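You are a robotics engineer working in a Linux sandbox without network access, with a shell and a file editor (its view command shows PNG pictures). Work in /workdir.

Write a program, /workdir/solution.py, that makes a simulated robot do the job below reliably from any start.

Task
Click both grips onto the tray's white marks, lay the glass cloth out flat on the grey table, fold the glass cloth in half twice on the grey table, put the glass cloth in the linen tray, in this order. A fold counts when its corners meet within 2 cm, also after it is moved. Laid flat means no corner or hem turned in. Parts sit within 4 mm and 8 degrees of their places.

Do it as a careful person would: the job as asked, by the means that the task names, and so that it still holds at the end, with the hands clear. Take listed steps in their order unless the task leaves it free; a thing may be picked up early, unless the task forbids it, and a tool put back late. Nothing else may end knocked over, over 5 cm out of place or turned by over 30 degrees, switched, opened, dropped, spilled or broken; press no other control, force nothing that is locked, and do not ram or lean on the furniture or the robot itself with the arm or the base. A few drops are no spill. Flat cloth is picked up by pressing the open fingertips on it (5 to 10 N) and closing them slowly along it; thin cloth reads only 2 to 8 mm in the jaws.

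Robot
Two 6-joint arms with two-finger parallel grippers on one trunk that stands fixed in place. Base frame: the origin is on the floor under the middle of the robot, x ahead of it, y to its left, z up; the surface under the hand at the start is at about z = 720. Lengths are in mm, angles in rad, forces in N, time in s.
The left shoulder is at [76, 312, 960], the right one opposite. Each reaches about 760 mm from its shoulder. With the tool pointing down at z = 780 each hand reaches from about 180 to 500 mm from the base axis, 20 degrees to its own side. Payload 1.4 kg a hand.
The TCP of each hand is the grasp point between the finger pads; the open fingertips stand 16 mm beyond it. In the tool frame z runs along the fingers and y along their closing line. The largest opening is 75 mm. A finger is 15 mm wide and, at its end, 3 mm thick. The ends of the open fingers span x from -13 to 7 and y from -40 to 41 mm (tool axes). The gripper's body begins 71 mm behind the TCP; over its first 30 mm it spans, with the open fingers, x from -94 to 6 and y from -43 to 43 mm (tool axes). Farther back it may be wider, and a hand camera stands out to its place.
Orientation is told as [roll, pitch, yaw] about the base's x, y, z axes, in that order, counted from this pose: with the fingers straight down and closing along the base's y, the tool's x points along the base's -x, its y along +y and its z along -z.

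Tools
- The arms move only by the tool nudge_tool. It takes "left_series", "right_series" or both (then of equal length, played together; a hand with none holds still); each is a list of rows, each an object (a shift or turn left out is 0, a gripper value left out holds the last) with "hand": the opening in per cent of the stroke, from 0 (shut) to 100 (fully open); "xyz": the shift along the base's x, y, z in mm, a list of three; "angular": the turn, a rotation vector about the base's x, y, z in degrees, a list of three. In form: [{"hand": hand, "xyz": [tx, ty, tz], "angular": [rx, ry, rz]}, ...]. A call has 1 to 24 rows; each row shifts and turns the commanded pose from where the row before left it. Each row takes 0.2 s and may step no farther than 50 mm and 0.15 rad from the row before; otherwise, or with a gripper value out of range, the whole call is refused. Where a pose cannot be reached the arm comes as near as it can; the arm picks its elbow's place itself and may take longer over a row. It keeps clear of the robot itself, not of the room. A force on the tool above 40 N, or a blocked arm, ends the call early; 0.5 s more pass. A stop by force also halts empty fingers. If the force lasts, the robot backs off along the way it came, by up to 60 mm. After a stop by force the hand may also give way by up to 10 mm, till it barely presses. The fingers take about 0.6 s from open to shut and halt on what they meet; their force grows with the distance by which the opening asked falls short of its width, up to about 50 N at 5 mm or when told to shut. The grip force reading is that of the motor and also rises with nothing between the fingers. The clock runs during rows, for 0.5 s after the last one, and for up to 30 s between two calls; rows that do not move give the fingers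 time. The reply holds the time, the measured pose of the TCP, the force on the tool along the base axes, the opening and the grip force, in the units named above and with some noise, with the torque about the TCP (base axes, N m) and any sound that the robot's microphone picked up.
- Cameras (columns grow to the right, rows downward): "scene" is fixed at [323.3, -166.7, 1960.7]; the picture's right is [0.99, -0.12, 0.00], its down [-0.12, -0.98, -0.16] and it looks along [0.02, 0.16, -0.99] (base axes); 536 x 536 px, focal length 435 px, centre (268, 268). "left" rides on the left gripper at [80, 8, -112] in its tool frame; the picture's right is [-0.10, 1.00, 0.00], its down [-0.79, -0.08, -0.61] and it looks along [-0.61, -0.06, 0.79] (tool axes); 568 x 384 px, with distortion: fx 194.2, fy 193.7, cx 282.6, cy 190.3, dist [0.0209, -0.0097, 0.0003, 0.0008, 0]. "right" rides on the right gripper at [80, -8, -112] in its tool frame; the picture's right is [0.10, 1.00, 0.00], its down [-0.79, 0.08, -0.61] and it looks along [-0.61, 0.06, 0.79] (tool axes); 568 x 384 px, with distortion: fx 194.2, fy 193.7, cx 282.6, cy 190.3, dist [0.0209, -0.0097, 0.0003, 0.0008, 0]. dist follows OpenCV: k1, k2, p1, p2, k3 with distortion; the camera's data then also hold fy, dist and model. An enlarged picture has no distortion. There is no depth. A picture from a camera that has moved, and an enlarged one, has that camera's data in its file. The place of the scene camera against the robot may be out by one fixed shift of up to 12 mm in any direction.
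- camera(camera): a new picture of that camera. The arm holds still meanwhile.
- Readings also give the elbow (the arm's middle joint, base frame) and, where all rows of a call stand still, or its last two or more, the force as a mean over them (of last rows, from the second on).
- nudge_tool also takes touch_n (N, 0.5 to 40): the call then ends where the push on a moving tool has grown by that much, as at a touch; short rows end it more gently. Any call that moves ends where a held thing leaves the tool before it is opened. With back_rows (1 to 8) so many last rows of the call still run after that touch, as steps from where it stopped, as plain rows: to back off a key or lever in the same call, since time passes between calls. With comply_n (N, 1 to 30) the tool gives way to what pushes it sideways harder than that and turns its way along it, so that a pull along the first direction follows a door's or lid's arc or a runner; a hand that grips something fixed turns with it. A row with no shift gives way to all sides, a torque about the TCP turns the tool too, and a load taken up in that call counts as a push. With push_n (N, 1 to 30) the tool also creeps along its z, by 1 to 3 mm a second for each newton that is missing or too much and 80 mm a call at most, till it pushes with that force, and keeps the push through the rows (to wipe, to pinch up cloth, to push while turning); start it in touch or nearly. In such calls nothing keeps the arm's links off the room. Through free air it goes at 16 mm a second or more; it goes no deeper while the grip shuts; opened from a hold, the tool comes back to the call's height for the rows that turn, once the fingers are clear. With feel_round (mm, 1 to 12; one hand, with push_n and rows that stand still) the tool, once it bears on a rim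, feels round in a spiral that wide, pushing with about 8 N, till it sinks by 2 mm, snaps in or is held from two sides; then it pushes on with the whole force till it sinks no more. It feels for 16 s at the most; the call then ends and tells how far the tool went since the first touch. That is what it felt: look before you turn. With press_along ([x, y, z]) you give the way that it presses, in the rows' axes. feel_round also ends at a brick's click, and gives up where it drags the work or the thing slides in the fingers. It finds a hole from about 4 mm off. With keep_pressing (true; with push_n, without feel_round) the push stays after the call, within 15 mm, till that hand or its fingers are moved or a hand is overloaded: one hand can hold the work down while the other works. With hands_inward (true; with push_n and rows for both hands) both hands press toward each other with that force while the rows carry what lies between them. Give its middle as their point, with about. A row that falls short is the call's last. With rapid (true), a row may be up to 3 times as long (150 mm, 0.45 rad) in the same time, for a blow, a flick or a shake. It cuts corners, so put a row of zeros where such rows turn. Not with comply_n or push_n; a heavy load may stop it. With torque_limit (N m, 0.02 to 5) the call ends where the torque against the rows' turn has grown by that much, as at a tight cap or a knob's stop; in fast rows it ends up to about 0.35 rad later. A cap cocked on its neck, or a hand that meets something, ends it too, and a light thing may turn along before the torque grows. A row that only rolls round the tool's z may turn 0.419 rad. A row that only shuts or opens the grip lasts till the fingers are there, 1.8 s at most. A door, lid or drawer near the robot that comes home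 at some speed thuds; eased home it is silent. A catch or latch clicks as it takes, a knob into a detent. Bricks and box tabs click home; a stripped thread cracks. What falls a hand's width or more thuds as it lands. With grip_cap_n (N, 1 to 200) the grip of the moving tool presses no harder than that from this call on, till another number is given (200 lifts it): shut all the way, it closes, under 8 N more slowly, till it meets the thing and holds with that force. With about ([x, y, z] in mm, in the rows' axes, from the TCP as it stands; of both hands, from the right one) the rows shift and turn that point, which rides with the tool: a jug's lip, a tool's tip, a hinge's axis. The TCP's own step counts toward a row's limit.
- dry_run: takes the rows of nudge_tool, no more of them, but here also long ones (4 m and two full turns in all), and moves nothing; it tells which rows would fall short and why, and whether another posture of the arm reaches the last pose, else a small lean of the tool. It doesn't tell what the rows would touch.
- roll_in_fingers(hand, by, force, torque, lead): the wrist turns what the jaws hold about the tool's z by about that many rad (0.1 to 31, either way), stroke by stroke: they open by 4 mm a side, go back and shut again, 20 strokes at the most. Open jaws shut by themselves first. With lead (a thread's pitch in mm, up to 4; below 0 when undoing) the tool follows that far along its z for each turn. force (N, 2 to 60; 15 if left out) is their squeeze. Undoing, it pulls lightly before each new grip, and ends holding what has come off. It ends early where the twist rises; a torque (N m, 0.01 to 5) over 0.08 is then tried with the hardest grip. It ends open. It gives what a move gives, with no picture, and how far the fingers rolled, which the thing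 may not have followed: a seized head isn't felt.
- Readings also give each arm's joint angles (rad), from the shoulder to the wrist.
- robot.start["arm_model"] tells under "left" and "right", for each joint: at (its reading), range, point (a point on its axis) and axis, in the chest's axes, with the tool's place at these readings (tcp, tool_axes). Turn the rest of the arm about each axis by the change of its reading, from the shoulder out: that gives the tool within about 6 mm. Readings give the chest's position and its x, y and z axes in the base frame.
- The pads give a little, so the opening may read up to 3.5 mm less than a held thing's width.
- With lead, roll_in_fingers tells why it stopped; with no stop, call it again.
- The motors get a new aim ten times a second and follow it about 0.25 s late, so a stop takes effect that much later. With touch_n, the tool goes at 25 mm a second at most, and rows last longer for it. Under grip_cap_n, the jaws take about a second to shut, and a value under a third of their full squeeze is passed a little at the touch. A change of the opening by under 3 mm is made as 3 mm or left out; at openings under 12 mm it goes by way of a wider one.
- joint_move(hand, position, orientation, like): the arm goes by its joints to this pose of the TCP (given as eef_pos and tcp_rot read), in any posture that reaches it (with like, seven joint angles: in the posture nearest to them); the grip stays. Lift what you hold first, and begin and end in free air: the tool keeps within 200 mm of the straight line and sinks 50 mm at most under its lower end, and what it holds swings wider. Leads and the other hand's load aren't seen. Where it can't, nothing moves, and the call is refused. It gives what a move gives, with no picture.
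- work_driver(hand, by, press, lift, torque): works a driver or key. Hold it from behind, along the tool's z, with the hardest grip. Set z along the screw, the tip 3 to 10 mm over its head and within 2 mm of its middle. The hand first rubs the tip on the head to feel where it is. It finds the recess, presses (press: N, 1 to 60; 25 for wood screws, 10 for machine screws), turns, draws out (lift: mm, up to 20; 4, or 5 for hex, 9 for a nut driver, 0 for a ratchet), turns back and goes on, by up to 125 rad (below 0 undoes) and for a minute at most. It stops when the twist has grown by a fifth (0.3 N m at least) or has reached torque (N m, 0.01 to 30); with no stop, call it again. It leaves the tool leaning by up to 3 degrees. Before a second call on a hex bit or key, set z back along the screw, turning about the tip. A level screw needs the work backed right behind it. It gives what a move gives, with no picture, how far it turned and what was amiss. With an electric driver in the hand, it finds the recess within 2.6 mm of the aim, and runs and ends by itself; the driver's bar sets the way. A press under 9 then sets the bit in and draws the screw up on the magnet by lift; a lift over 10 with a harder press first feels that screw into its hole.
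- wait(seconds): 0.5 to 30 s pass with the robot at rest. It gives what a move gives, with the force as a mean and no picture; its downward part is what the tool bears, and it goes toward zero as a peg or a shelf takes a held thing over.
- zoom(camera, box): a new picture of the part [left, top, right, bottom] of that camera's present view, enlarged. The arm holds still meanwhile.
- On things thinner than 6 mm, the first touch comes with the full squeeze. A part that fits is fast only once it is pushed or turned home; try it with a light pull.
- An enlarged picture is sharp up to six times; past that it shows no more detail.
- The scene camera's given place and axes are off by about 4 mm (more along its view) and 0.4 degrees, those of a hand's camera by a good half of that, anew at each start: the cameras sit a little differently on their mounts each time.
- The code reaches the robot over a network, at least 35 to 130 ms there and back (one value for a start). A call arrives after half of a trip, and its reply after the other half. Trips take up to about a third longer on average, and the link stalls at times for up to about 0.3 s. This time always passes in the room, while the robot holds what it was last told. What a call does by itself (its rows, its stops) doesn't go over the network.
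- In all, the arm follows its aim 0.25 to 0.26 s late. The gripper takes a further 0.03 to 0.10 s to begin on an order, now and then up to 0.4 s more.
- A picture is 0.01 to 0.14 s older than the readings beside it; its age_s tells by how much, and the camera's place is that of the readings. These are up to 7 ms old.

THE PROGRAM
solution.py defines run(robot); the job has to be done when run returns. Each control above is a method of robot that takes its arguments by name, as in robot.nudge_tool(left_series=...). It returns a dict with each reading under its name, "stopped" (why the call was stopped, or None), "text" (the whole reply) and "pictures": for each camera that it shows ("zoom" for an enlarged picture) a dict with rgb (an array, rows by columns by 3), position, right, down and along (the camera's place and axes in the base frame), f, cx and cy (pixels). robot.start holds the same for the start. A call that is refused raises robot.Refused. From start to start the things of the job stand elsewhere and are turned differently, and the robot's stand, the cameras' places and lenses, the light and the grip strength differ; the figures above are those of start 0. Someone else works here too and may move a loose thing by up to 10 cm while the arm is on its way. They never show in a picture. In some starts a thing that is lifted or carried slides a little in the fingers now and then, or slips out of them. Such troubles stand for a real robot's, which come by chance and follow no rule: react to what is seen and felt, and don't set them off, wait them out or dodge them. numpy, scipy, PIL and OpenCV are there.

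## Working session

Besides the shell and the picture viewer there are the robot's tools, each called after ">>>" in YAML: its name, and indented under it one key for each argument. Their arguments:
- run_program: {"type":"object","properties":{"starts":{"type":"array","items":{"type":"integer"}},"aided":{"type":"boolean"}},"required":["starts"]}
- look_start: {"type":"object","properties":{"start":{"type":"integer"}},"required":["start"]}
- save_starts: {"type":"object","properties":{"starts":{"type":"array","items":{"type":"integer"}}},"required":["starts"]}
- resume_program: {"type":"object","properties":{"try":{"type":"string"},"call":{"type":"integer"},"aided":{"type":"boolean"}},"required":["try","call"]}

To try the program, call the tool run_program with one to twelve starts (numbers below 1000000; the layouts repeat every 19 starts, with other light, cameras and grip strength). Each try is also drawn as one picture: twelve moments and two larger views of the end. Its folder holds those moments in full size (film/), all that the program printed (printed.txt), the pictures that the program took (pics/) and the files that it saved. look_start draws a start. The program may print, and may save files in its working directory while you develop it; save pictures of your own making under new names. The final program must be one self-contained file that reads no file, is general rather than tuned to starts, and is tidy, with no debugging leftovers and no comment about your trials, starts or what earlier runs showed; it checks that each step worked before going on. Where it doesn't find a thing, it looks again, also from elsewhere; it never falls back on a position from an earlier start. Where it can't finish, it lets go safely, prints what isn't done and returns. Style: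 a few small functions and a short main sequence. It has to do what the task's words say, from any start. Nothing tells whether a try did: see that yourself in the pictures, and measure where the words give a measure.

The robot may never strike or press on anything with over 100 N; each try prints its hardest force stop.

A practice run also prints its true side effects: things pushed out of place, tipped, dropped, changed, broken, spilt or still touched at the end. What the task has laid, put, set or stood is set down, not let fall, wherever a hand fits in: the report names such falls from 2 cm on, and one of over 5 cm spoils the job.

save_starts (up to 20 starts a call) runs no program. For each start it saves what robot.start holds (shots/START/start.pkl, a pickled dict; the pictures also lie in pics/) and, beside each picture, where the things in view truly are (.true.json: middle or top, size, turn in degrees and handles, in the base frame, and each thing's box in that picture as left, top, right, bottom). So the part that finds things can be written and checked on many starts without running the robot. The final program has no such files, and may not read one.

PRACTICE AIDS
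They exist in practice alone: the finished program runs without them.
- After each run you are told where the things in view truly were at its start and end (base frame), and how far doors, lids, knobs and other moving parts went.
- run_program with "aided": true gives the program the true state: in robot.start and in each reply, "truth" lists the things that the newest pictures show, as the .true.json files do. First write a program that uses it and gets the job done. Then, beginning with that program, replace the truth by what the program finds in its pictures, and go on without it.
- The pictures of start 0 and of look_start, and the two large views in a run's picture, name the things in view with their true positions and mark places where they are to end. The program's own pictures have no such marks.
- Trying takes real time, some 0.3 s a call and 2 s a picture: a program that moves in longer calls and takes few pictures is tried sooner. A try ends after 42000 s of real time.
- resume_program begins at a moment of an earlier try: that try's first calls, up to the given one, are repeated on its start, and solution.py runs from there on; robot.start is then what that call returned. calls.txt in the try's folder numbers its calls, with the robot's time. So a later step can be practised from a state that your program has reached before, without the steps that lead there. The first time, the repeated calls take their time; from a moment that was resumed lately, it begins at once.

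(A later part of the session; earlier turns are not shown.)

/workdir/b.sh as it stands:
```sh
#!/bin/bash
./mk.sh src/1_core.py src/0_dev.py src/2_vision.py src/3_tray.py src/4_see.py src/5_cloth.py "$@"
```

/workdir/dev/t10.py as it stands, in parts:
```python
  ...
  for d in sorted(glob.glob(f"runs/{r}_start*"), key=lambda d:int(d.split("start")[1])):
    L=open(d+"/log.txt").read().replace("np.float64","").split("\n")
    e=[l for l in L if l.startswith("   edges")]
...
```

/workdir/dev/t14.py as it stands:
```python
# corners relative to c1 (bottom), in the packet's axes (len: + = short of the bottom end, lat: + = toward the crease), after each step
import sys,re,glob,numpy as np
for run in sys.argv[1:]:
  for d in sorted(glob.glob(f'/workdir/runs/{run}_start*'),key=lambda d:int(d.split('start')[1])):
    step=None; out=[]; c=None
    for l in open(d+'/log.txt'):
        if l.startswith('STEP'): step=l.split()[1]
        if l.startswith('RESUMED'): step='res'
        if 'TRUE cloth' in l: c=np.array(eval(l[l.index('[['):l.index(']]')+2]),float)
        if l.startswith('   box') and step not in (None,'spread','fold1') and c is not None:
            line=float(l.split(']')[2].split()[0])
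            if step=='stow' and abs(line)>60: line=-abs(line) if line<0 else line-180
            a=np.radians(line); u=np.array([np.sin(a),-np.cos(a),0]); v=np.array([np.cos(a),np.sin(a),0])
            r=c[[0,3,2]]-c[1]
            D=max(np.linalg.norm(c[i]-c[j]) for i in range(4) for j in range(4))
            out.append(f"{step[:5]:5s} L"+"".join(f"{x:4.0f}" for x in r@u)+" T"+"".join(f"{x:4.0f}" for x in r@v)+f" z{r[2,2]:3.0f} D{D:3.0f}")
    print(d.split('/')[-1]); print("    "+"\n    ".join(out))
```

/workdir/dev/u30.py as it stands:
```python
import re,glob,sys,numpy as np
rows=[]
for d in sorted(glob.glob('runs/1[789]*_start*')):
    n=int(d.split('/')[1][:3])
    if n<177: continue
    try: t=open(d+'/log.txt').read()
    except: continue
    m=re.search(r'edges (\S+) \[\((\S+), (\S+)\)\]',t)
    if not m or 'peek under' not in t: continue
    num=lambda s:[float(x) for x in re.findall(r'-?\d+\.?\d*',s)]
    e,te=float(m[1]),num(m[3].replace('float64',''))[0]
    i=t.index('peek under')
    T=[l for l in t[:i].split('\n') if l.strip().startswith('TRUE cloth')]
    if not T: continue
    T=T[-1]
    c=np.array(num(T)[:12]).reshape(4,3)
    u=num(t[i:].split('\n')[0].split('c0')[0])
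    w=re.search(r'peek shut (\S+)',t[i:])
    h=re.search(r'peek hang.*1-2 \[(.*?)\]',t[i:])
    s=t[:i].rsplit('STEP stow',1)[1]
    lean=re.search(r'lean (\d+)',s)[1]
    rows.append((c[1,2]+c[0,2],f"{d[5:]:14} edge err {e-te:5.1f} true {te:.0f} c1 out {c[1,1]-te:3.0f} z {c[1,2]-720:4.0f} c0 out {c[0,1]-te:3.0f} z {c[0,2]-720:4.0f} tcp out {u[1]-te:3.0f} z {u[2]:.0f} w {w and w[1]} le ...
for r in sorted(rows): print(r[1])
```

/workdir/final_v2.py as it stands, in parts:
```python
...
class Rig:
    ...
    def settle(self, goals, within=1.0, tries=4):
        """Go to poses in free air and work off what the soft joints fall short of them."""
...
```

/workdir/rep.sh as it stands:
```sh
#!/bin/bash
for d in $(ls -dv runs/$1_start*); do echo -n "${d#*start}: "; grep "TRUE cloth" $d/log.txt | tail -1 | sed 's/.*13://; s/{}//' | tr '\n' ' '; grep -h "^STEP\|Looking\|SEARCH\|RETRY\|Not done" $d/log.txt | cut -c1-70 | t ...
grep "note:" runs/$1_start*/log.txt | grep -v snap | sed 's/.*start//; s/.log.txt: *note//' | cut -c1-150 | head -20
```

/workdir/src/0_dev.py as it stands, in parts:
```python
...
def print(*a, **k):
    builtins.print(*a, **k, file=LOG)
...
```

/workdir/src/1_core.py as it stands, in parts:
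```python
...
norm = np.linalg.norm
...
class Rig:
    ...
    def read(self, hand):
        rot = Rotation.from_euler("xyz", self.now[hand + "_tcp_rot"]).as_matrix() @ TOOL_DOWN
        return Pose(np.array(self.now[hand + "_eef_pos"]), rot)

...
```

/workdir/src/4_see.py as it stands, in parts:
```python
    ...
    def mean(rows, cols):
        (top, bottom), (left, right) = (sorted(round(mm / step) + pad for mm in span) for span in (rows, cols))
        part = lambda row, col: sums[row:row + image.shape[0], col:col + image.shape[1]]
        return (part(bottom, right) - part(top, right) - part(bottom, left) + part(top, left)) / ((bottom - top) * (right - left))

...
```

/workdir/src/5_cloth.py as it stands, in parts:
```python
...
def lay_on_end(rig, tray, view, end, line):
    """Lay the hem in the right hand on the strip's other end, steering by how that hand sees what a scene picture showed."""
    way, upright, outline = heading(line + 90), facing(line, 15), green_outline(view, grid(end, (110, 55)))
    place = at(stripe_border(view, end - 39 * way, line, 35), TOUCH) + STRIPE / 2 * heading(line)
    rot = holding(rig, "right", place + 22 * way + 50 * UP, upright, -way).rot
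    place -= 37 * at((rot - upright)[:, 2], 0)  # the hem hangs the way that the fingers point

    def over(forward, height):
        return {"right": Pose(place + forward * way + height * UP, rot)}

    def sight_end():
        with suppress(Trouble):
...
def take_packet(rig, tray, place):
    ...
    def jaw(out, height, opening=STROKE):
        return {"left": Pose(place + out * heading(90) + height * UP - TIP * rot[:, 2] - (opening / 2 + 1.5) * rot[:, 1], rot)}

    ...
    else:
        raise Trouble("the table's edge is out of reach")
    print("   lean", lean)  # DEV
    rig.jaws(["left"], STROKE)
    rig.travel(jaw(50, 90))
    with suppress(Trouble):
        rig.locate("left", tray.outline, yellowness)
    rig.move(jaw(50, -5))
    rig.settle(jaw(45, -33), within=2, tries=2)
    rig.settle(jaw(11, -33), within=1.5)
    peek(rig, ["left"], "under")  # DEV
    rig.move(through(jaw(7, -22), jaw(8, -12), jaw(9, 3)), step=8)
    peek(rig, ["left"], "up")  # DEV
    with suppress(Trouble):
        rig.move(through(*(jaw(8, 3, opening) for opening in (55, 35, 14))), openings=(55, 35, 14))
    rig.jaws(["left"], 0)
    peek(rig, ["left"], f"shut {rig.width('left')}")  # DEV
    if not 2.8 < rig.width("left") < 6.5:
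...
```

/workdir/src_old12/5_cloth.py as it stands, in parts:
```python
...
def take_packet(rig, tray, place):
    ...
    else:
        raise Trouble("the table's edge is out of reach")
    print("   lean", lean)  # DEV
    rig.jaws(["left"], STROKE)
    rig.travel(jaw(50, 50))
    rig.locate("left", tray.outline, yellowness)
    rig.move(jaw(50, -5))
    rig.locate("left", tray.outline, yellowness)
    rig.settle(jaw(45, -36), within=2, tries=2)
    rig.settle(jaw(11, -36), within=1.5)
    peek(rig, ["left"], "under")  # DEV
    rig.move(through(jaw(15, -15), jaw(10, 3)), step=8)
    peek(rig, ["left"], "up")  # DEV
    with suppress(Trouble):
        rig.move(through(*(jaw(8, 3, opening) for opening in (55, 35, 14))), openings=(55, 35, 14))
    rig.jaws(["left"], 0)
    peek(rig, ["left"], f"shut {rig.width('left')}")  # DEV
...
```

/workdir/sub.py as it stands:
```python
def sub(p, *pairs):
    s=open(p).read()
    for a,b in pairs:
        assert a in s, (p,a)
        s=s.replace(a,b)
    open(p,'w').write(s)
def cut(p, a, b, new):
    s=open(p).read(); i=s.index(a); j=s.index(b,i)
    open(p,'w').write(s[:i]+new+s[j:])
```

View /workdir/m.png

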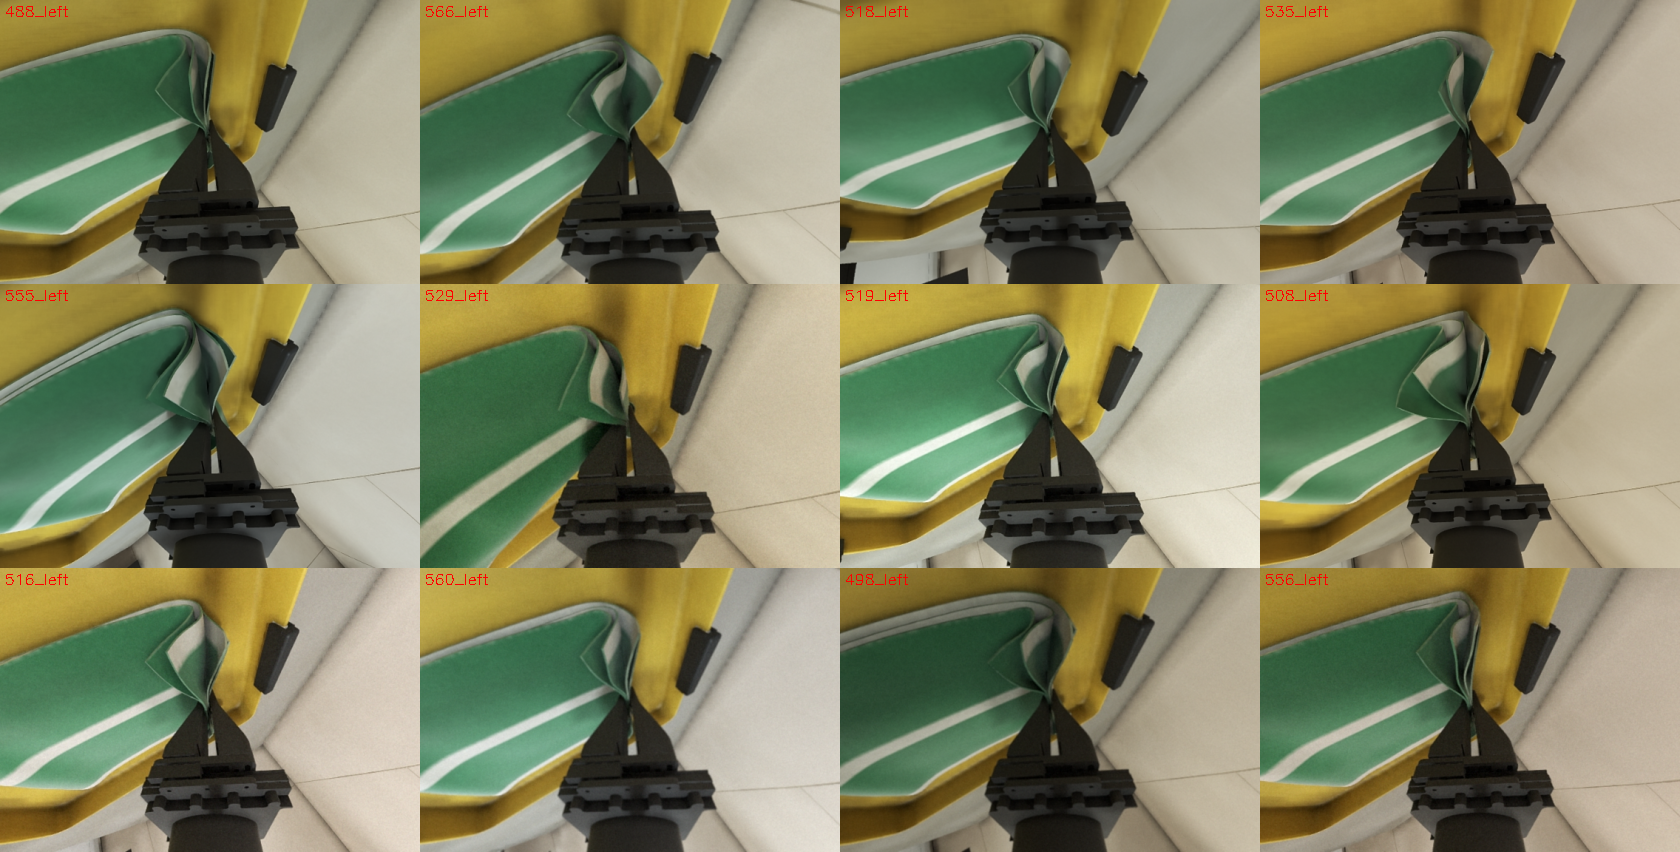

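```bash
cd /workdir && python3 - <<'E'
from sub import sub
sub('src/5_cloth.py',("rig.settle(jaw(45, -33)","rig.settle(jaw(45, -36)"),("rig.settle(jaw(11, -33)","rig.settle(jaw(10, -36)"))
E
./b.sh src/6_main.py
```

```text
built
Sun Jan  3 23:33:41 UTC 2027
```

>>> run_program:
  starts: [176,177,178,179,180,181,182,183,184,185,187,188]
  aided: true

```text
start 176: the program ran to its end; ended at 471 s after 482 calls; force stops 0; side effects: none; picture: runs/204_start176/film.png
truly, at the start (base frame, mm): linen tray middle [447.0, 250.0, 740.0], turned -99.0 degrees; tray grip middle [401.0, 278.0, 736.0], turned -99.0 degrees; tray grip middle [493.0, 222.0, 736.0], turned -99.0 degrees; glass cloth middle [489.0, -268.0, 738.0], its own corners [[434.0, -154.0, 721.0], [576.0, -178.0, 721.0], [482.0, -300.0, 743.0], [325.0, -360.0, 722.0]], 30% lying open; grey table top [597.0, -61.0, 720.0], turned -90.0 degrees; linen tray top [447.0, 250.0, 725.0], turned -9.0 degrees
truly, at the end (base frame, mm): linen tray middle [455.0, 254.0, 740.0], turned -98.0 degrees; tray grip middle [293.0, 276.0, 759.0], turned -98.0 degrees; tray grip middle [617.0, 232.0, 759.0], turned -97.0 degrees; glass cloth middle [458.0, 244.0, 728.0], its own corners [[586.0, 310.0, 727.0], [582.0, 305.0, 726.0], [588.0, 303.0, 730.0], [589.0, 306.0, 728.0]], 26% lying open; grey table top [597.0, -61.0, 720.0], turned -90.0 degrees; linen tray top [455.0, 254.0, 725.0], turned -8.0 degrees

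start 177: the program ran to its end; ended at 512 s after 525 calls; force stops 0; side effects: none; picture: runs/204_start177/film.png
truly, at the start (base frame, mm): linen tray middle [392.0, 369.0, 740.0], turned -91.0 degrees; tray grip middle [343.0, 390.0, 736.0], turned -91.0 degrees; tray grip middle [442.0, 348.0, 736.0], turned -91.0 degrees; glass cloth middle [439.0, -168.0, 738.0], its own corners [[384.0, -54.0, 721.0], [526.0, -78.0, 721.0], [432.0, -200.0, 743.0], [275.0, -260.0, 722.0]], 30% lying open; grey table top [547.0, 39.0, 720.0], turned -90.0 degrees; linen tray top [392.0, 369.0, 725.0], turned -1.0 degrees
truly, at the end (base frame, mm): linen tray middle [401.0, 378.0, 740.0], turned -89.0 degrees; tray grip middle [238.0, 374.0, 759.0], turned -89.0 degrees; tray grip middle [564.0, 382.0, 759.0], turned -88.0 degrees; glass cloth middle [407.0, 362.0, 728.0], its own corners [[514.0, 459.0, 727.0], [511.0, 452.0, 726.0], [516.0, 454.0, 731.0], [516.0, 458.0, 729.0]], 26% lying open; grey table top [547.0, 39.0, 720.0], turned -90.0 degrees; linen tray top [401.0, 378.0, 725.0], turned 1.0 degrees

start 178: the program ran to its end; ended at 519 s after 539 calls; force stops 0; side effects: none; picture: runs/204_start178/film.png
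truly, at the start (base frame, mm): linen tray middle [392.0, 319.0, 740.0], turned -91.0 degrees; tray grip middle [343.0, 340.0, 736.0], turned -91.0 degrees; tray grip middle [442.0, 298.0, 736.0], turned -91.0 degrees; glass cloth middle [439.0, -218.0, 738.0], its own corners [[384.0, -104.0, 721.0], [526.0, -128.0, 721.0], [432.0, -250.0, 743.0], [275.0, -310.0, 722.0]], 30% lying open; grey table top [547.0, -11.0, 720.0], turned -90.0 degrees; linen tray top [392.0, 319.0, 725.0], turned -1.0 degrees
truly, at the end (base frame, mm): linen tray middle [402.0, 327.0, 740.0], turned -89.0 degrees; tray grip middle [239.0, 326.0, 759.0], turned -90.0 degrees; tray grip middle [565.0, 329.0, 759.0], turned -90.0 degrees; glass cloth middle [414.0, 321.0, 728.0], its own corners [[531.0, 404.0, 728.0], [528.0, 397.0, 726.0], [535.0, 398.0, 736.0], [537.0, 400.0, 727.0]], 26% lying open; grey table top [547.0, -11.0, 720.0], turned -90.0 degrees; linen tray top [402.0, 327.0, 725.0], turned 1.0 degrees

start 179: the program ran to its end; ended at 513 s after 519 calls; force stops 0; side effects: none; picture: runs/204_start179/film.png
truly, at the start (base frame, mm): linen tray middle [446.0, 254.0, 740.0], turned -87.0 degrees; tray grip middle [395.0, 271.0, 736.0], turned -87.0 degrees; tray grip middle [497.0, 237.0, 736.0], turned -87.0 degrees; glass cloth middle [489.0, -268.0, 738.0], its own corners [[434.0, -154.0, 721.0], [576.0, -178.0, 721.0], [482.0, -300.0, 743.0], [325.0, -360.0, 722.0]], 30% lying open; grey table top [597.0, -61.0, 720.0], turned -90.0 degrees; linen tray top [446.0, 254.0, 725.0], turned 3.0 degrees
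truly, at the end (base frame, mm): linen tray middle [458.0, 261.0, 740.0], turned -86.0 degrees; tray grip middle [296.0, 249.0, 759.0], turned -86.0 degrees; tray grip middle [621.0, 274.0, 759.0], turned -85.0 degrees; glass cloth middle [474.0, 260.0, 728.0], its own corners [[588.0, 348.0, 727.0], [586.0, 342.0, 726.0], [584.0, 347.0, 732.0], [586.0, 347.0, 729.0]], 26% lying open; grey table top [597.0, -61.0, 720.0], turned -90.0 degrees; linen tray top [458.0, 261.0, 725.0], turned 4.0 degrees

start 180: the program ran to its end; ended at 562 s after 534 calls; force stops 0; side effects: none; picture: runs/204_start180/film.png
truly, at the start (base frame, mm): linen tray middle [505.0, 218.0, 740.0], turned -92.0 degrees; tray grip middle [456.0, 240.0, 736.0], turned -92.0 degrees; tray grip middle [555.0, 196.0, 736.0], turned -92.0 degrees; glass cloth middle [539.0, -318.0, 738.0], its own corners [[484.0, -204.0, 721.0], [626.0, -228.0, 721.0], [532.0, -350.0, 743.0], [375.0, -410.0, 722.0]], 30% lying open; grey table top [647.0, -111.0, 720.0], turned -90.0 degrees; linen tray top [505.0, 218.0, 725.0], turned -2.0 degrees
truly, at the end (base frame, mm): linen tray middle [518.0, 226.0, 740.0], turned -88.0 degrees; tray grip middle [355.0, 221.0, 759.0], turned -88.0 degrees; tray grip middle [681.0, 231.0, 759.0], turned -88.0 degrees; glass cloth middle [532.0, 218.0, 728.0], its own corners [[650.0, 303.0, 727.0], [646.0, 295.0, 726.0], [649.0, 296.0, 731.0], [652.0, 301.0, 728.0]], 27% lying open; grey table top [647.0, -111.0, 720.0], turned -90.0 degrees; linen tray top [518.0, 226.0, 725.0], turned 2.0 degrees

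start 181: the program ran to its end; ended at 578 s after 572 calls; force stops 0; side effects: none; picture: runs/204_start181/film.png
truly, at the start (base frame, mm): linen tray middle [401.0, 353.0, 740.0], turned -92.0 degrees; tray grip middle [352.0, 375.0, 736.0], turned -92.0 degrees; tray grip middle [450.0, 331.0, 736.0], turned -92.0 degrees; glass cloth middle [439.0, -168.0, 738.0], its own corners [[384.0, -54.0, 721.0], [526.0, -78.0, 721.0], [432.0, -200.0, 743.0], [275.0, -260.0, 722.0]], 30% lying open; grey table top [547.0, 39.0, 720.0], turned -90.0 degrees; linen tray top [401.0, 353.0, 725.0], turned -2.0 degrees
truly, at the end (base frame, mm): linen tray middle [407.0, 358.0, 740.0], turned -90.0 degrees; tray grip middle [244.0, 358.0, 759.0], turned -90.0 degrees; tray grip middle [570.0, 358.0, 759.0], turned -90.0 degrees; glass cloth middle [419.0, 356.0, 728.0], its own corners [[540.0, 436.0, 728.0], [536.0, 430.0, 726.0], [537.0, 437.0, 732.0], [539.0, 438.0, 729.0]], 25% lying open; grey table top [547.0, 39.0, 720.0], turned -90.0 degrees; linen tray top [407.0, 358.0, 725.0], turned 0.0 degrees

start 182: the program ran to its end; ended at 494 s after 516 calls; force stops 0; side effects: none; picture: runs/204_start182/film.png
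truly, at the start (base frame, mm): linen tray middle [392.0, 298.0, 740.0], turned -86.0 degrees; tray grip middle [341.0, 314.0, 736.0], turned -86.0 degrees; tray grip middle [443.0, 281.0, 736.0], turned -86.0 degrees; glass cloth middle [439.0, -218.0, 738.0], its own corners [[384.0, -104.0, 721.0], [526.0, -128.0, 721.0], [432.0, -250.0, 743.0], [275.0, -310.0, 722.0]], 30% lying open; grey table top [547.0, -11.0, 720.0], turned -90.0 degrees; linen tray top [392.0, 298.0, 725.0], turned 4.0 degrees
truly, at the end (base frame, mm): linen tray middle [406.0, 307.0, 740.0], turned -83.0 degrees; tray grip middle [244.0, 288.0, 759.0], turned -83.0 degrees; tray grip middle [568.0, 327.0, 759.0], turned -83.0 degrees; glass cloth middle [420.0, 301.0, 728.0], its own corners [[528.0, 399.0, 727.0], [528.0, 392.0, 726.0], [525.0, 395.0, 736.0], [529.0, 396.0, 729.0]], 26% lying open; grey table top [547.0, -11.0, 720.0], turned -90.0 degrees; linen tray top [406.0, 307.0, 725.0], turned 7.0 degrees

start 183: the program ran to its end; ended at 516 s after 501 calls; force stops 0; side effects: none; picture: runs/204_start183/film.png
truly, at the start (base frame, mm): linen tray middle [499.0, 259.0, 740.0], turned -95.0 degrees; tray grip middle [451.0, 283.0, 736.0], turned -95.0 degrees; tray grip middle [547.0, 234.0, 736.0], turned -95.0 degrees; glass cloth middle [539.0, -268.0, 738.0], its own corners [[484.0, -154.0, 721.0], [626.0, -178.0, 721.0], [532.0, -300.0, 743.0], [375.0, -360.0, 722.0]], 30% lying open; grey table top [647.0, -61.0, 720.0], turned -90.0 degrees; linen tray top [499.0, 259.0, 725.0], turned -5.0 degrees
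truly, at the end (base frame, mm): linen tray middle [498.0, 263.0, 740.0], turned -95.0 degrees; tray grip middle [336.0, 277.0, 759.0], turned -95.0 degrees; tray grip middle [661.0, 249.0, 759.0], turned -95.0 degrees; glass cloth middle [519.0, 258.0, 728.0], its own corners [[644.0, 333.0, 728.0], [642.0, 327.0, 726.0], [644.0, 322.0, 731.0], [646.0, 326.0, 728.0]], 27% lying open; grey table top [647.0, -61.0, 720.0], turned -90.0 degrees; linen tray top [498.0, 263.0, 725.0], turned -5.0 degrees

start 184: the program ran to its end; ended at 542 s after 554 calls; force stops 0; side effects: none; picture: runs/204_start184/film.png
truly, at the start (base frame, mm): linen tray middle [394.0, 358.0, 740.0], turned -94.0 degrees; tray grip middle [346.0, 382.0, 736.0], turned -94.0 degrees; tray grip middle [443.0, 335.0, 736.0], turned -94.0 degrees; glass cloth middle [439.0, -168.0, 738.0], its own corners [[384.0, -54.0, 721.0], [526.0, -78.0, 721.0], [432.0, -200.0, 743.0], [275.0, -260.0, 722.0]], 30% lying open; grey table top [547.0, 39.0, 720.0], turned -90.0 degrees; linen tray top [394.0, 358.0, 725.0], turned -4.0 degrees
truly, at the end (base frame, mm): linen tray middle [398.0, 367.0, 740.0], turned -93.0 degrees; tray grip middle [236.0, 375.0, 759.0], turned -93.0 degrees; tray grip middle [561.0, 358.0, 759.0], turned -93.0 degrees; glass cloth middle [431.0, 358.0, 728.0], its own corners [[553.0, 431.0, 727.0], [554.0, 426.0, 726.0], [549.0, 430.0, 732.0], [555.0, 431.0, 728.0]], 26% lying open; grey table top [547.0, 39.0, 720.0], turned -90.0 degrees; linen tray top [398.0, 367.0, 725.0], turned -3.0 degrees

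start 185: the program ran to its end; ended at 500 s after 504 calls; force stops 0; side effects: none; picture: runs/204_start185/film.png
truly, at the start (base frame, mm): linen tray middle [449.0, 234.0, 740.0], turned -84.0 degrees; tray grip middle [398.0, 249.0, 736.0], turned -84.0 degrees; tray grip middle [501.0, 220.0, 736.0], turned -84.0 degrees; glass cloth middle [489.0, -268.0, 738.0], its own corners [[434.0, -154.0, 721.0], [576.0, -178.0, 721.0], [482.0, -300.0, 743.0], [325.0, -360.0, 722.0]], 30% lying open; grey table top [597.0, -61.0, 720.0], turned -90.0 degrees; linen tray top [449.0, 234.0, 725.0], turned 6.0 degrees
truly, at the end (base frame, mm): linen tray middle [457.0, 240.0, 740.0], turned -82.0 degrees; tray grip middle [296.0, 216.0, 759.0], turned -82.0 degrees; tray grip middle [619.0, 264.0, 759.0], turned -81.0 degrees; glass cloth middle [484.0, 244.0, 728.0], its own corners [[594.0, 339.0, 728.0], [593.0, 334.0, 726.0], [582.0, 342.0, 731.0], [590.0, 340.0, 728.0]], 26% lying open; grey table top [597.0, -61.0, 720.0], turned -90.0 degrees; linen tray top [457.0, 240.0, 725.0], turned 8.0 degrees

start 187: the program ran to its end; ended at 544 s after 550 calls; force stops 0; side effects: none; picture: runs/204_start187/film.png
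truly, at the start (base frame, mm): linen tray middle [400.0, 364.0, 740.0], turned -94.0 degrees; tray grip middle [352.0, 388.0, 736.0], turned -94.0 degrees; tray grip middle [448.0, 340.0, 736.0], turned -94.0 degrees; glass cloth middle [439.0, -168.0, 738.0], its own corners [[384.0, -54.0, 721.0], [526.0, -78.0, 721.0], [432.0, -200.0, 743.0], [275.0, -260.0, 722.0]], 30% lying open; grey table top [547.0, 39.0, 720.0], turned -90.0 degrees; linen tray top [400.0, 364.0, 725.0], turned -4.0 degrees
truly, at the end (base frame, mm): linen tray middle [407.0, 370.0, 740.0], turned -93.0 degrees; tray grip middle [244.0, 377.0, 759.0], turned -93.0 degrees; tray grip middle [570.0, 362.0, 759.0], turned -93.0 degrees; glass cloth middle [424.0, 366.0, 728.0], its own corners [[549.0, 442.0, 727.0], [547.0, 433.0, 726.0], [545.0, 437.0, 731.0], [548.0, 441.0, 729.0]], 26% lying open; grey table top [547.0, 39.0, 720.0], turned -90.0 degrees; linen tray top [407.0, 370.0, 725.0], turned -3.0 degrees

start 188: the program ran to its end; ended at 493 s after 520 calls; force stops 0; side effects: none; picture: runs/204_start188/film.png
truly, at the start (base frame, mm): linen tray middle [397.0, 372.0, 740.0], turned -91.0 degrees; tray grip middle [348.0, 393.0, 736.0], turned -91.0 degrees; tray grip middle [447.0, 351.0, 736.0], turned -91.0 degrees; glass cloth middle [439.0, -168.0, 738.0], its own corners [[384.0, -54.0, 721.0], [526.0, -78.0, 721.0], [432.0, -200.0, 743.0], [275.0, -260.0, 722.0]], 30% lying open; grey table top [547.0, 39.0, 720.0], turned -90.0 degrees; linen tray top [397.0, 372.0, 725.0], turned -1.0 degrees
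truly, at the end (base frame, mm): linen tray middle [402.0, 384.0, 740.0], turned -89.0 degrees; tray grip middle [239.0, 382.0, 759.0], turned -89.0 degrees; tray grip middle [565.0, 386.0, 759.0], turned -89.0 degrees; glass cloth middle [435.0, 387.0, 728.0], its own corners [[561.0, 459.0, 728.0], [561.0, 453.0, 726.0], [558.0, 448.0, 740.0], [562.0, 448.0, 740.0]], 26% lying open; grey table top [547.0, 39.0, 720.0], turned -90.0 degrees; linen tray top [402.0, 384.0, 725.0], turned 1.0 degrees
```

```bash
cd /workdir; ./rep.sh 204 2>&1 | cut -c1-200 | head -120; python3 dev/u23.py 204; python3 dev/u30.py | grep ^204; python3 dev/t14.py 204 | grep -v fold2
```

```text
176:  [6.5 7.5 3.7 5.1 7.9 7.3]  spread spread fold1 fold2 uncurl slide stow home 
177:  [7.7 7.3 4.5 3.  6.7 8.4]  spread spread fold1 fold2 uncurl slide stow home 
178:  [ 7.9 12.2  9.4  7.3 10.8  9.5]  spread spread fold1 fold2 unroll uncurl slide stow home 
179:  [6.4 8.1 3.6 3.  6.5 5.8]  spread spread fold1 fold2 uncurl slide stow home 
180:  [9.  5.9 6.6 3.  8.1 8.7]  spread spread fold1 fold2 unroll uncurl slide stow home 
181:  [7.5 9.3 3.7 2.4 5.1 9.1]  spread spread fold1 fold2 unroll uncurl slide stow home 
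182:  [ 7.1 10.9  8.1  3.7 10.3  5.1]  spread spread fold1 fold2 unroll uncurl slide stow home 
183:  [ 6.6  7.3  5.4  7.3 11.4  4.6]  spread spread fold1 fold2 uncurl slide stow home 
184:  [5.2 8.8 7.3 2.2 6.5 5.5]  spread spread fold1 fold2 uncurl slide stow home 
185:  [ 5.5 14.5  8.8  4.1 12.7  7. ]  spread spread fold1 fold2 uncurl slide stow home 
187:  [9.3 6.7 5.4 2.4 7.5 8.6]  spread spread fold1 fold2 uncurl slide stow home 
188:  [ 6.3 15.2  4.  16.3 16.6 14.9]  spread spread fold1 fold2 uncurl slide stow home 
188: 391.4 ['stopped in row 6 (left hand): the held thing left the tool; the commanded pose is now the measured one']
  0.5 204_start176 px 30 drift 1.8 rolled  10 max 8  T3   6 T2   3
  0.5 204_start183 px 24 drift -0.9 rolled  14 max 11  T3  10 T2  10
  1.1 204_start178 px 30 drift 0.6 rolled  69 max 12  T3   7 T2   4
  1.4 204_start177 px 29 drift 2.0 rolled  21 max 8  T3   4 T2   1
  1.4 204_start180 px 30 drift 2.8 rolled  64 max 9  T3   6 T2   5
  2.3 204_start188 px 30 drift 0.1 rolled   8 max 17  T3  14 T2   7
  2.5 204_start184 px 30 drift 1.9 rolled  10 max 9  T3   3 T2  -1
  3.0 204_start179 px 29 drift 2.1 rolled   5 max 8  T3   5 T2   0
  3.4 204_start187 px 30 drift 1.6 rolled  25 max 9  T3   2 T2   3
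  4.4 204_start185 px 34 drift 1.9 rolled  11 max 14  T3   1 T2  -8
 18.1 204_start182 px 72 drift 1.7 rolled  70 max 11  T3   6 T2   3
 27.5 204_start181 px 67 drift 2.4 rolled  65 max 9  T3   1 T2  -6
204_start176
    uncur L  -6 -13 -15 T  -7  -1   3 z  3 D 16
    slide L  -6 -13 -15 T  -8  -2   3 z -1 D 15
    stow  L  -3  -7  -6 T  -6  -4  -1 z  4 D  8
204_start177
    uncur L  -7 -15 -19 T  -8  -4   1 z  3 D 19
    slide L  -7 -16 -20 T  -8  -5   1 z  2 D 20
    stow  L  -4  -6  -5 T  -7  -6  -1 z  5 D  9
204_start178
    unrol L  -3 -10  -7 T  -7  -0   4 z  9 D 14
    uncur L  -5 -21 -20 T  -7   0   4 z  7 D 22
    slide L  -4 -19 -19 T  -7   1   5 z  7 D 21
    stow  L  -3  -9  -6 T  -7  -3  -2 z 10 D 12
204_start179
    uncur L  -6  -9  -9 T  -6  -1   0 z  5 D 10
    slide L  -6  -9 -10 T  -6  -1   0 z  5 D 11
    stow  L  -2  -1   2 T  -7  -7  -7 z  6 D  9
204_start180
    unrol L  -5 -12  -9 T  -8  -2   6 z  4 D 15
    uncur L  -6 -15 -14 T  -8  -2   5 z  4 D 15
    slide L  -5 -14 -14 T  -7  -1   6 z  1 D 16
    stow  L  -4  -6  -3 T  -8  -7  -2 z  5 D 10
204_start181
    unrol L  -5 -10  -4 T  -8  -7  -4 z 12 D 13
    uncur L  -5 -13 -13 T  -9  -7  -5 z  4 D 15
    slide L  -5 -11 -13 T  -8  -6  -4 z  0 D 14
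    stow  L  -4  -3  -0 T  -7 -10  -9 z  6 D 11
204_start182
    unrol L  -5  -6  -2 T  -8  -2   3 z  5 D 12
    uncur L  -6 -13 -13 T  -7  -1   3 z  5 D 14
    slide L  -5 -13 -13 T  -7  -1   3 z  5 D 14
    stow  L  -1  -2   3 T  -8  -7  -6 z 10 D 12
204_start183
    uncur L  -4  -8  -8 T  -7   3  10 z  5 D 18
    slide L  -3  -8  -9 T  -7   2   9 z  3 D 17
    stow  L  -2  -4  -3 T  -6  -1   3 z  4 D  9
204_start184
    uncur L  -2 -11  -8 T  -7  -4  -1 z  4 D 12
    slide L  -2 -10  -8 T  -7  -3   0 z  3 D 10
    stow  L   1  -0   5 T  -7  -8  -6 z  7 D 10
204_start185
    uncur L  -6  -4   3 T  -7  -6  -8 z  5 D 10
    slide L  -5  -4  -0 T  -7  -6  -8 z  9 D 12
    stow  L  -2   1   9 T  -5  -8 -12 z  5 D 16
204_start187
    uncur L  -5  -8 -10 T  -7  -5   3 z  4 D 11
    slide L  -5  -9 -10 T  -7  -5   2 z  1 D 10
    stow  L  -1   0   3 T -10 -10  -6 z  5 D 10
204_start188
    uncur L  -5 -16 -13 T  -6   8   7 z  5 D 18
    slide L  -5 -15 -14 T  -7   7   7 z  2 D 18
    stow  L   1  -1   2 T  -9   1   2 z 15 D 17
```

```bash
cd /workdir && cat > dev/u33.py <<'E'
import re,glob,sys,numpy as np
num=lambda s:[float(x) for x in re.findall(r'-?\d+\.?\d*',s.replace('float64',''))]
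D=[]
for r in sys.argv[1:]:
  for d in sorted(glob.glob(f'runs/{r}_start*')):
    t=open(d+'/log.txt').read()
    def after(k): return np.array(num([l for l in t[t.rindex('STEP '+k):].split('\n') if 'TRUE cloth' in l][0])[:12]).reshape(4,3)
    u,s,w=after('uncurl'),after('slide'),after('stow')
    w=np.c_[-w[:,1],w[:,0],w[:,2]]
    st=np.array([u,s,w]); st-=st[:,1:2]
    if np.abs(st).max()<24 and not d.endswith('195_start147'): D.append(st)
D=np.array(D); print(len(D)); print(D.mean(0).round(1)[:,[0,2,3]].reshape(3,-1)); print(D.std(0).round(1)[:,[0,2,3]].reshape(3,-1))
for dl in (0,-2,-3,-4,-5,-6):
    out=[]
    for dt in (-2,0,2):
        E=D.copy(); E[:,:,2:]+=[dt,dl,0]
        m=np.linalg.norm(E[:,:,:,None]-E[:,:,None],axis=-1).max((2,3))
        out.append(f"table {m[:,:2].max(1).mean():4.1f}±{m[:,:2].max(1).std():3.1f} tray {m[:,2].mean():4.1f}±{m[:,2].std():3.1f} max {m[:,2].max():.0f}")
    print(dl,' | '.join(out))
E
python3 dev/u33.py 198 204; python3 dev/u33.py 195 197
```

```text
23
[[-7.1  5.3  1.6  1.6  9.4  5.  -2.2 10.4  2. ]
 [-7.1  4.9 -0.4  1.4 10.5  3.2 -2.2 10.2 -1.6]
 [-6.8  2.4  1.4 -3.7 -0.1  6.5 -5.8  3.   3.1]]
[[1.2 1.5 0.6 4.  5.7 1.9 3.6 4.3 1. ]
 [1.2 1.2 1.  3.9 4.7 3.2 3.2 3.8 1.8]
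 [1.8 1.8 0.5 3.9 4.  2.7 3.5 2.9 2.6]]
0 table 14.0±3.2 tray 11.4±2.7 max 17 | table 14.3±3.1 tray 10.5±2.4 max 17 | table 14.9±3.2 tray 10.3±2.4 max 18
-2 table 12.9±2.7 tray 11.4±2.8 max 18 | table 13.3±2.8 tray 10.6±2.6 max 17 | table 14.1±3.1 tray 10.6±2.5 max 19
-3 table 12.5±2.6 tray 11.6±2.9 max 19 | table 12.9±2.7 tray 10.9±2.7 max 18 | table 13.8±3.1 tray 10.8±2.7 max 19
-4 table 12.2±2.4 tray 11.8±3.0 max 20 | table 12.7±2.7 tray 11.1±2.8 max 18 | table 13.6±3.1 tray 11.2±2.7 max 19
-5 table 11.9±2.3 tray 12.1±3.1 max 20 | table 12.5±2.7 tray 11.5±3.0 max 19 | table 13.5±3.0 tray 11.7±2.8 max 20
-6 table 11.8±2.4 tray 12.5±3.3 max 21 | table 12.5±2.7 tray 12.0±3.1 max 20 | table 13.6±3.0 tray 12.3±2.8 max 20
22
[[-7.2  4.6  1.5 -0.7  6.1  4.7 -4.5  7.2  2.1]
 [-7.1  4.3 -0.8 -0.6  7.9  4.2 -4.1  7.5 -0.7]
 [-6.5  2.4  1.4 -5.1 -0.6  5.6 -6.7  3.2  2.3]]
[[2.4 2.  0.7 4.5 6.1 1.2 4.  4.9 0.9]
 [2.2 1.7 1.4 4.6 4.9 3.1 4.  4.2 2.1]
 [2.6 2.5 0.7 5.4 5.6 2.2 4.  4.5 0.9]]
0 table 12.9±3.0 tray 12.3±3.4 max 20 | table 12.8±3.0 tray 11.4±3.1 max 18 | table 13.4±3.1 tray 10.8±3.0 max 17
-2 table 12.0±2.8 tray 12.4±3.6 max 21 | table 12.1±2.6 tray 11.6±3.2 max 19 | table 12.8±2.8 tray 11.2±2.9 max 18
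-3 table 11.8±2.7 tray 12.6±3.7 max 21 | table 12.0±2.5 tray 11.9±3.2 max 20 | table 12.7±2.8 tray 11.5±2.8 max 18
-4 table 11.7±2.6 tray 13.0±3.7 max 22 | table 11.9±2.4 tray 12.3±3.3 max 20 | table 12.6±2.8 tray 12.0±2.9 max 19
-5 table 11.6±2.6 tray 13.4±3.8 max 22 | table 11.9±2.5 tray 12.7±3.4 max 21 | table 12.6±2.8 tray 12.5±2.9 max 19
-6 table 11.7±2.6 tray 13.8±3.9 max 23 | table 12.0±2.6 tray 13.3±3.5 max 21 | table 12.8±2.9 tray 13.1±3.0 max 20
```

```bash
cd /workdir && sed -i "s#runs/1\[789\]\*_start\*#runs/2??_start*#" dev/u30.py && python3 dev/u30.py; grep -h "TRUE grip" runs/204_start*/log.txt runs/198_start*/log.txt | sed 's/np.float64//g' | cut -c1-110 | head -5; python3 - <<'E'
from sub import sub
sub('src/5_cloth.py',("end - 39 * way, line, 35","end - 41 * way, line, 35"))
E
```

```text
204_start185   edge err   5.1 true 414 c1 out  30 z   -9 c0 out  35 z  -10 tcp out   2 z 724 w 4.1 lean 10  hang 35.0
204_start181   edge err  20.0 true 514 c1 out  24 z   -5 c0 out  29 z   -6 tcp out  15 z 723 w 3.7 lean 20  hang 11.0
204_start183   edge err  15.2 true 414 c1 out  23 z   -3 c0 out  26 z   -3 tcp out  12 z 725 w 3.8 lean 10 LOOSE hang 3.0
204_start187   edge err  11.2 true 514 c1 out  23 z   -3 c0 out  28 z   -3 tcp out   7 z 723 w 4.9 lean 20  hang 11.0
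204_start188   edge err  -1.0 true 514 c1 out  22 z   -3 c0 out  27 z   -3 tcp out  -7 z 723 w 4.0 lean 25  hang 8.0
204_start176   edge err   9.8 true 414 c1 out  19 z   -2 c0 out  25 z   -2 tcp out   7 z 723 w 3.8 lean 10  hang -1.0
204_start184   edge err   4.8 true 514 c1 out  22 z   -2 c0 out  24 z   -1 tcp out   0 z 724 w 4.0 lean 20  hang 1.0
204_start180   edge err -12.6 true 364 c1 out  18 z   -1 c0 out  23 z    0 tcp out -16 z 725 w 3.6 lean 10  hang -12.0
204_start182   edge err   7.5 true 464 c1 out  19 z    0 c0 out  24 z    0 tcp out   3 z 724 w 4.0 lean 10  hang -6.0
204_start179   edge err   1.2 true 414 c1 out  20 z    0 c0 out  26 z    1 tcp out  -2 z 724 w 3.9 lean 10  hang 10.0
204_start177   edge err  12.4 true 514 c1 out  11 z    1 c0 out  17 z    2 tcp out   8 z 724 w 3.7 lean 20 LOOSE hang -3.0
204_start178   edge err  11.6 true 464 c1 out  14 z    1 c0 out  18 z    2 tcp out   8 z 724 w 3.6 lean 10  hang -10.0
   TRUE grip  in tray [-49.8  20.5] [725.0, 747.0] yaw 0.0 tilt 0 tray [447.0, 250.0] -9.0
   TRUE grip  in tray [ 49.8 -20.5] [725.0, 747.0] yaw 0.0 tilt 0 tray [447.0, 250.0] -9.0
   TRUE grip over in tray [-162.8   -1.5] [766.0, 788.0] yaw -1.0 tilt 0 tray [447.0, 250.0] -9.0
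   TRUE grip  in tray [-163.2    1.5] [748.0, 770.0] yaw -1.0 tilt 0 tray [447.0, 250.0] -9.0
   TRUE grip  in tray [ 49.8 -20.5] [725.0, 747.0] yaw 0.0 tilt 0 tray [447.0, 250.0] -9.0
```

```bash
cd /workdir && for d in runs/204_start* runs/198_start* runs/197_start*; do grep "TRUE grip  in" $d/log.txt | tail -2; done | python3 -c "
import sys,re,numpy as np
R=np.array([[float(x) for x in re.findall(r'-?\d+\.?\d*',l.replace('float64',''))][:6] for l in sys.stdin])
print(len(R),np.abs(np.abs(R[:,0])-163).max(),np.abs(R[:,1]).max(),R[:,2].min(),R[:,2].max(),np.abs(R[:,4]).max(),R[:,5].max())"; ./b.sh src/6_main.py
```

```text
72 1.0 1.8 748.0 748.0 1.0 0.0
built
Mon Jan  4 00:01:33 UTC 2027
```

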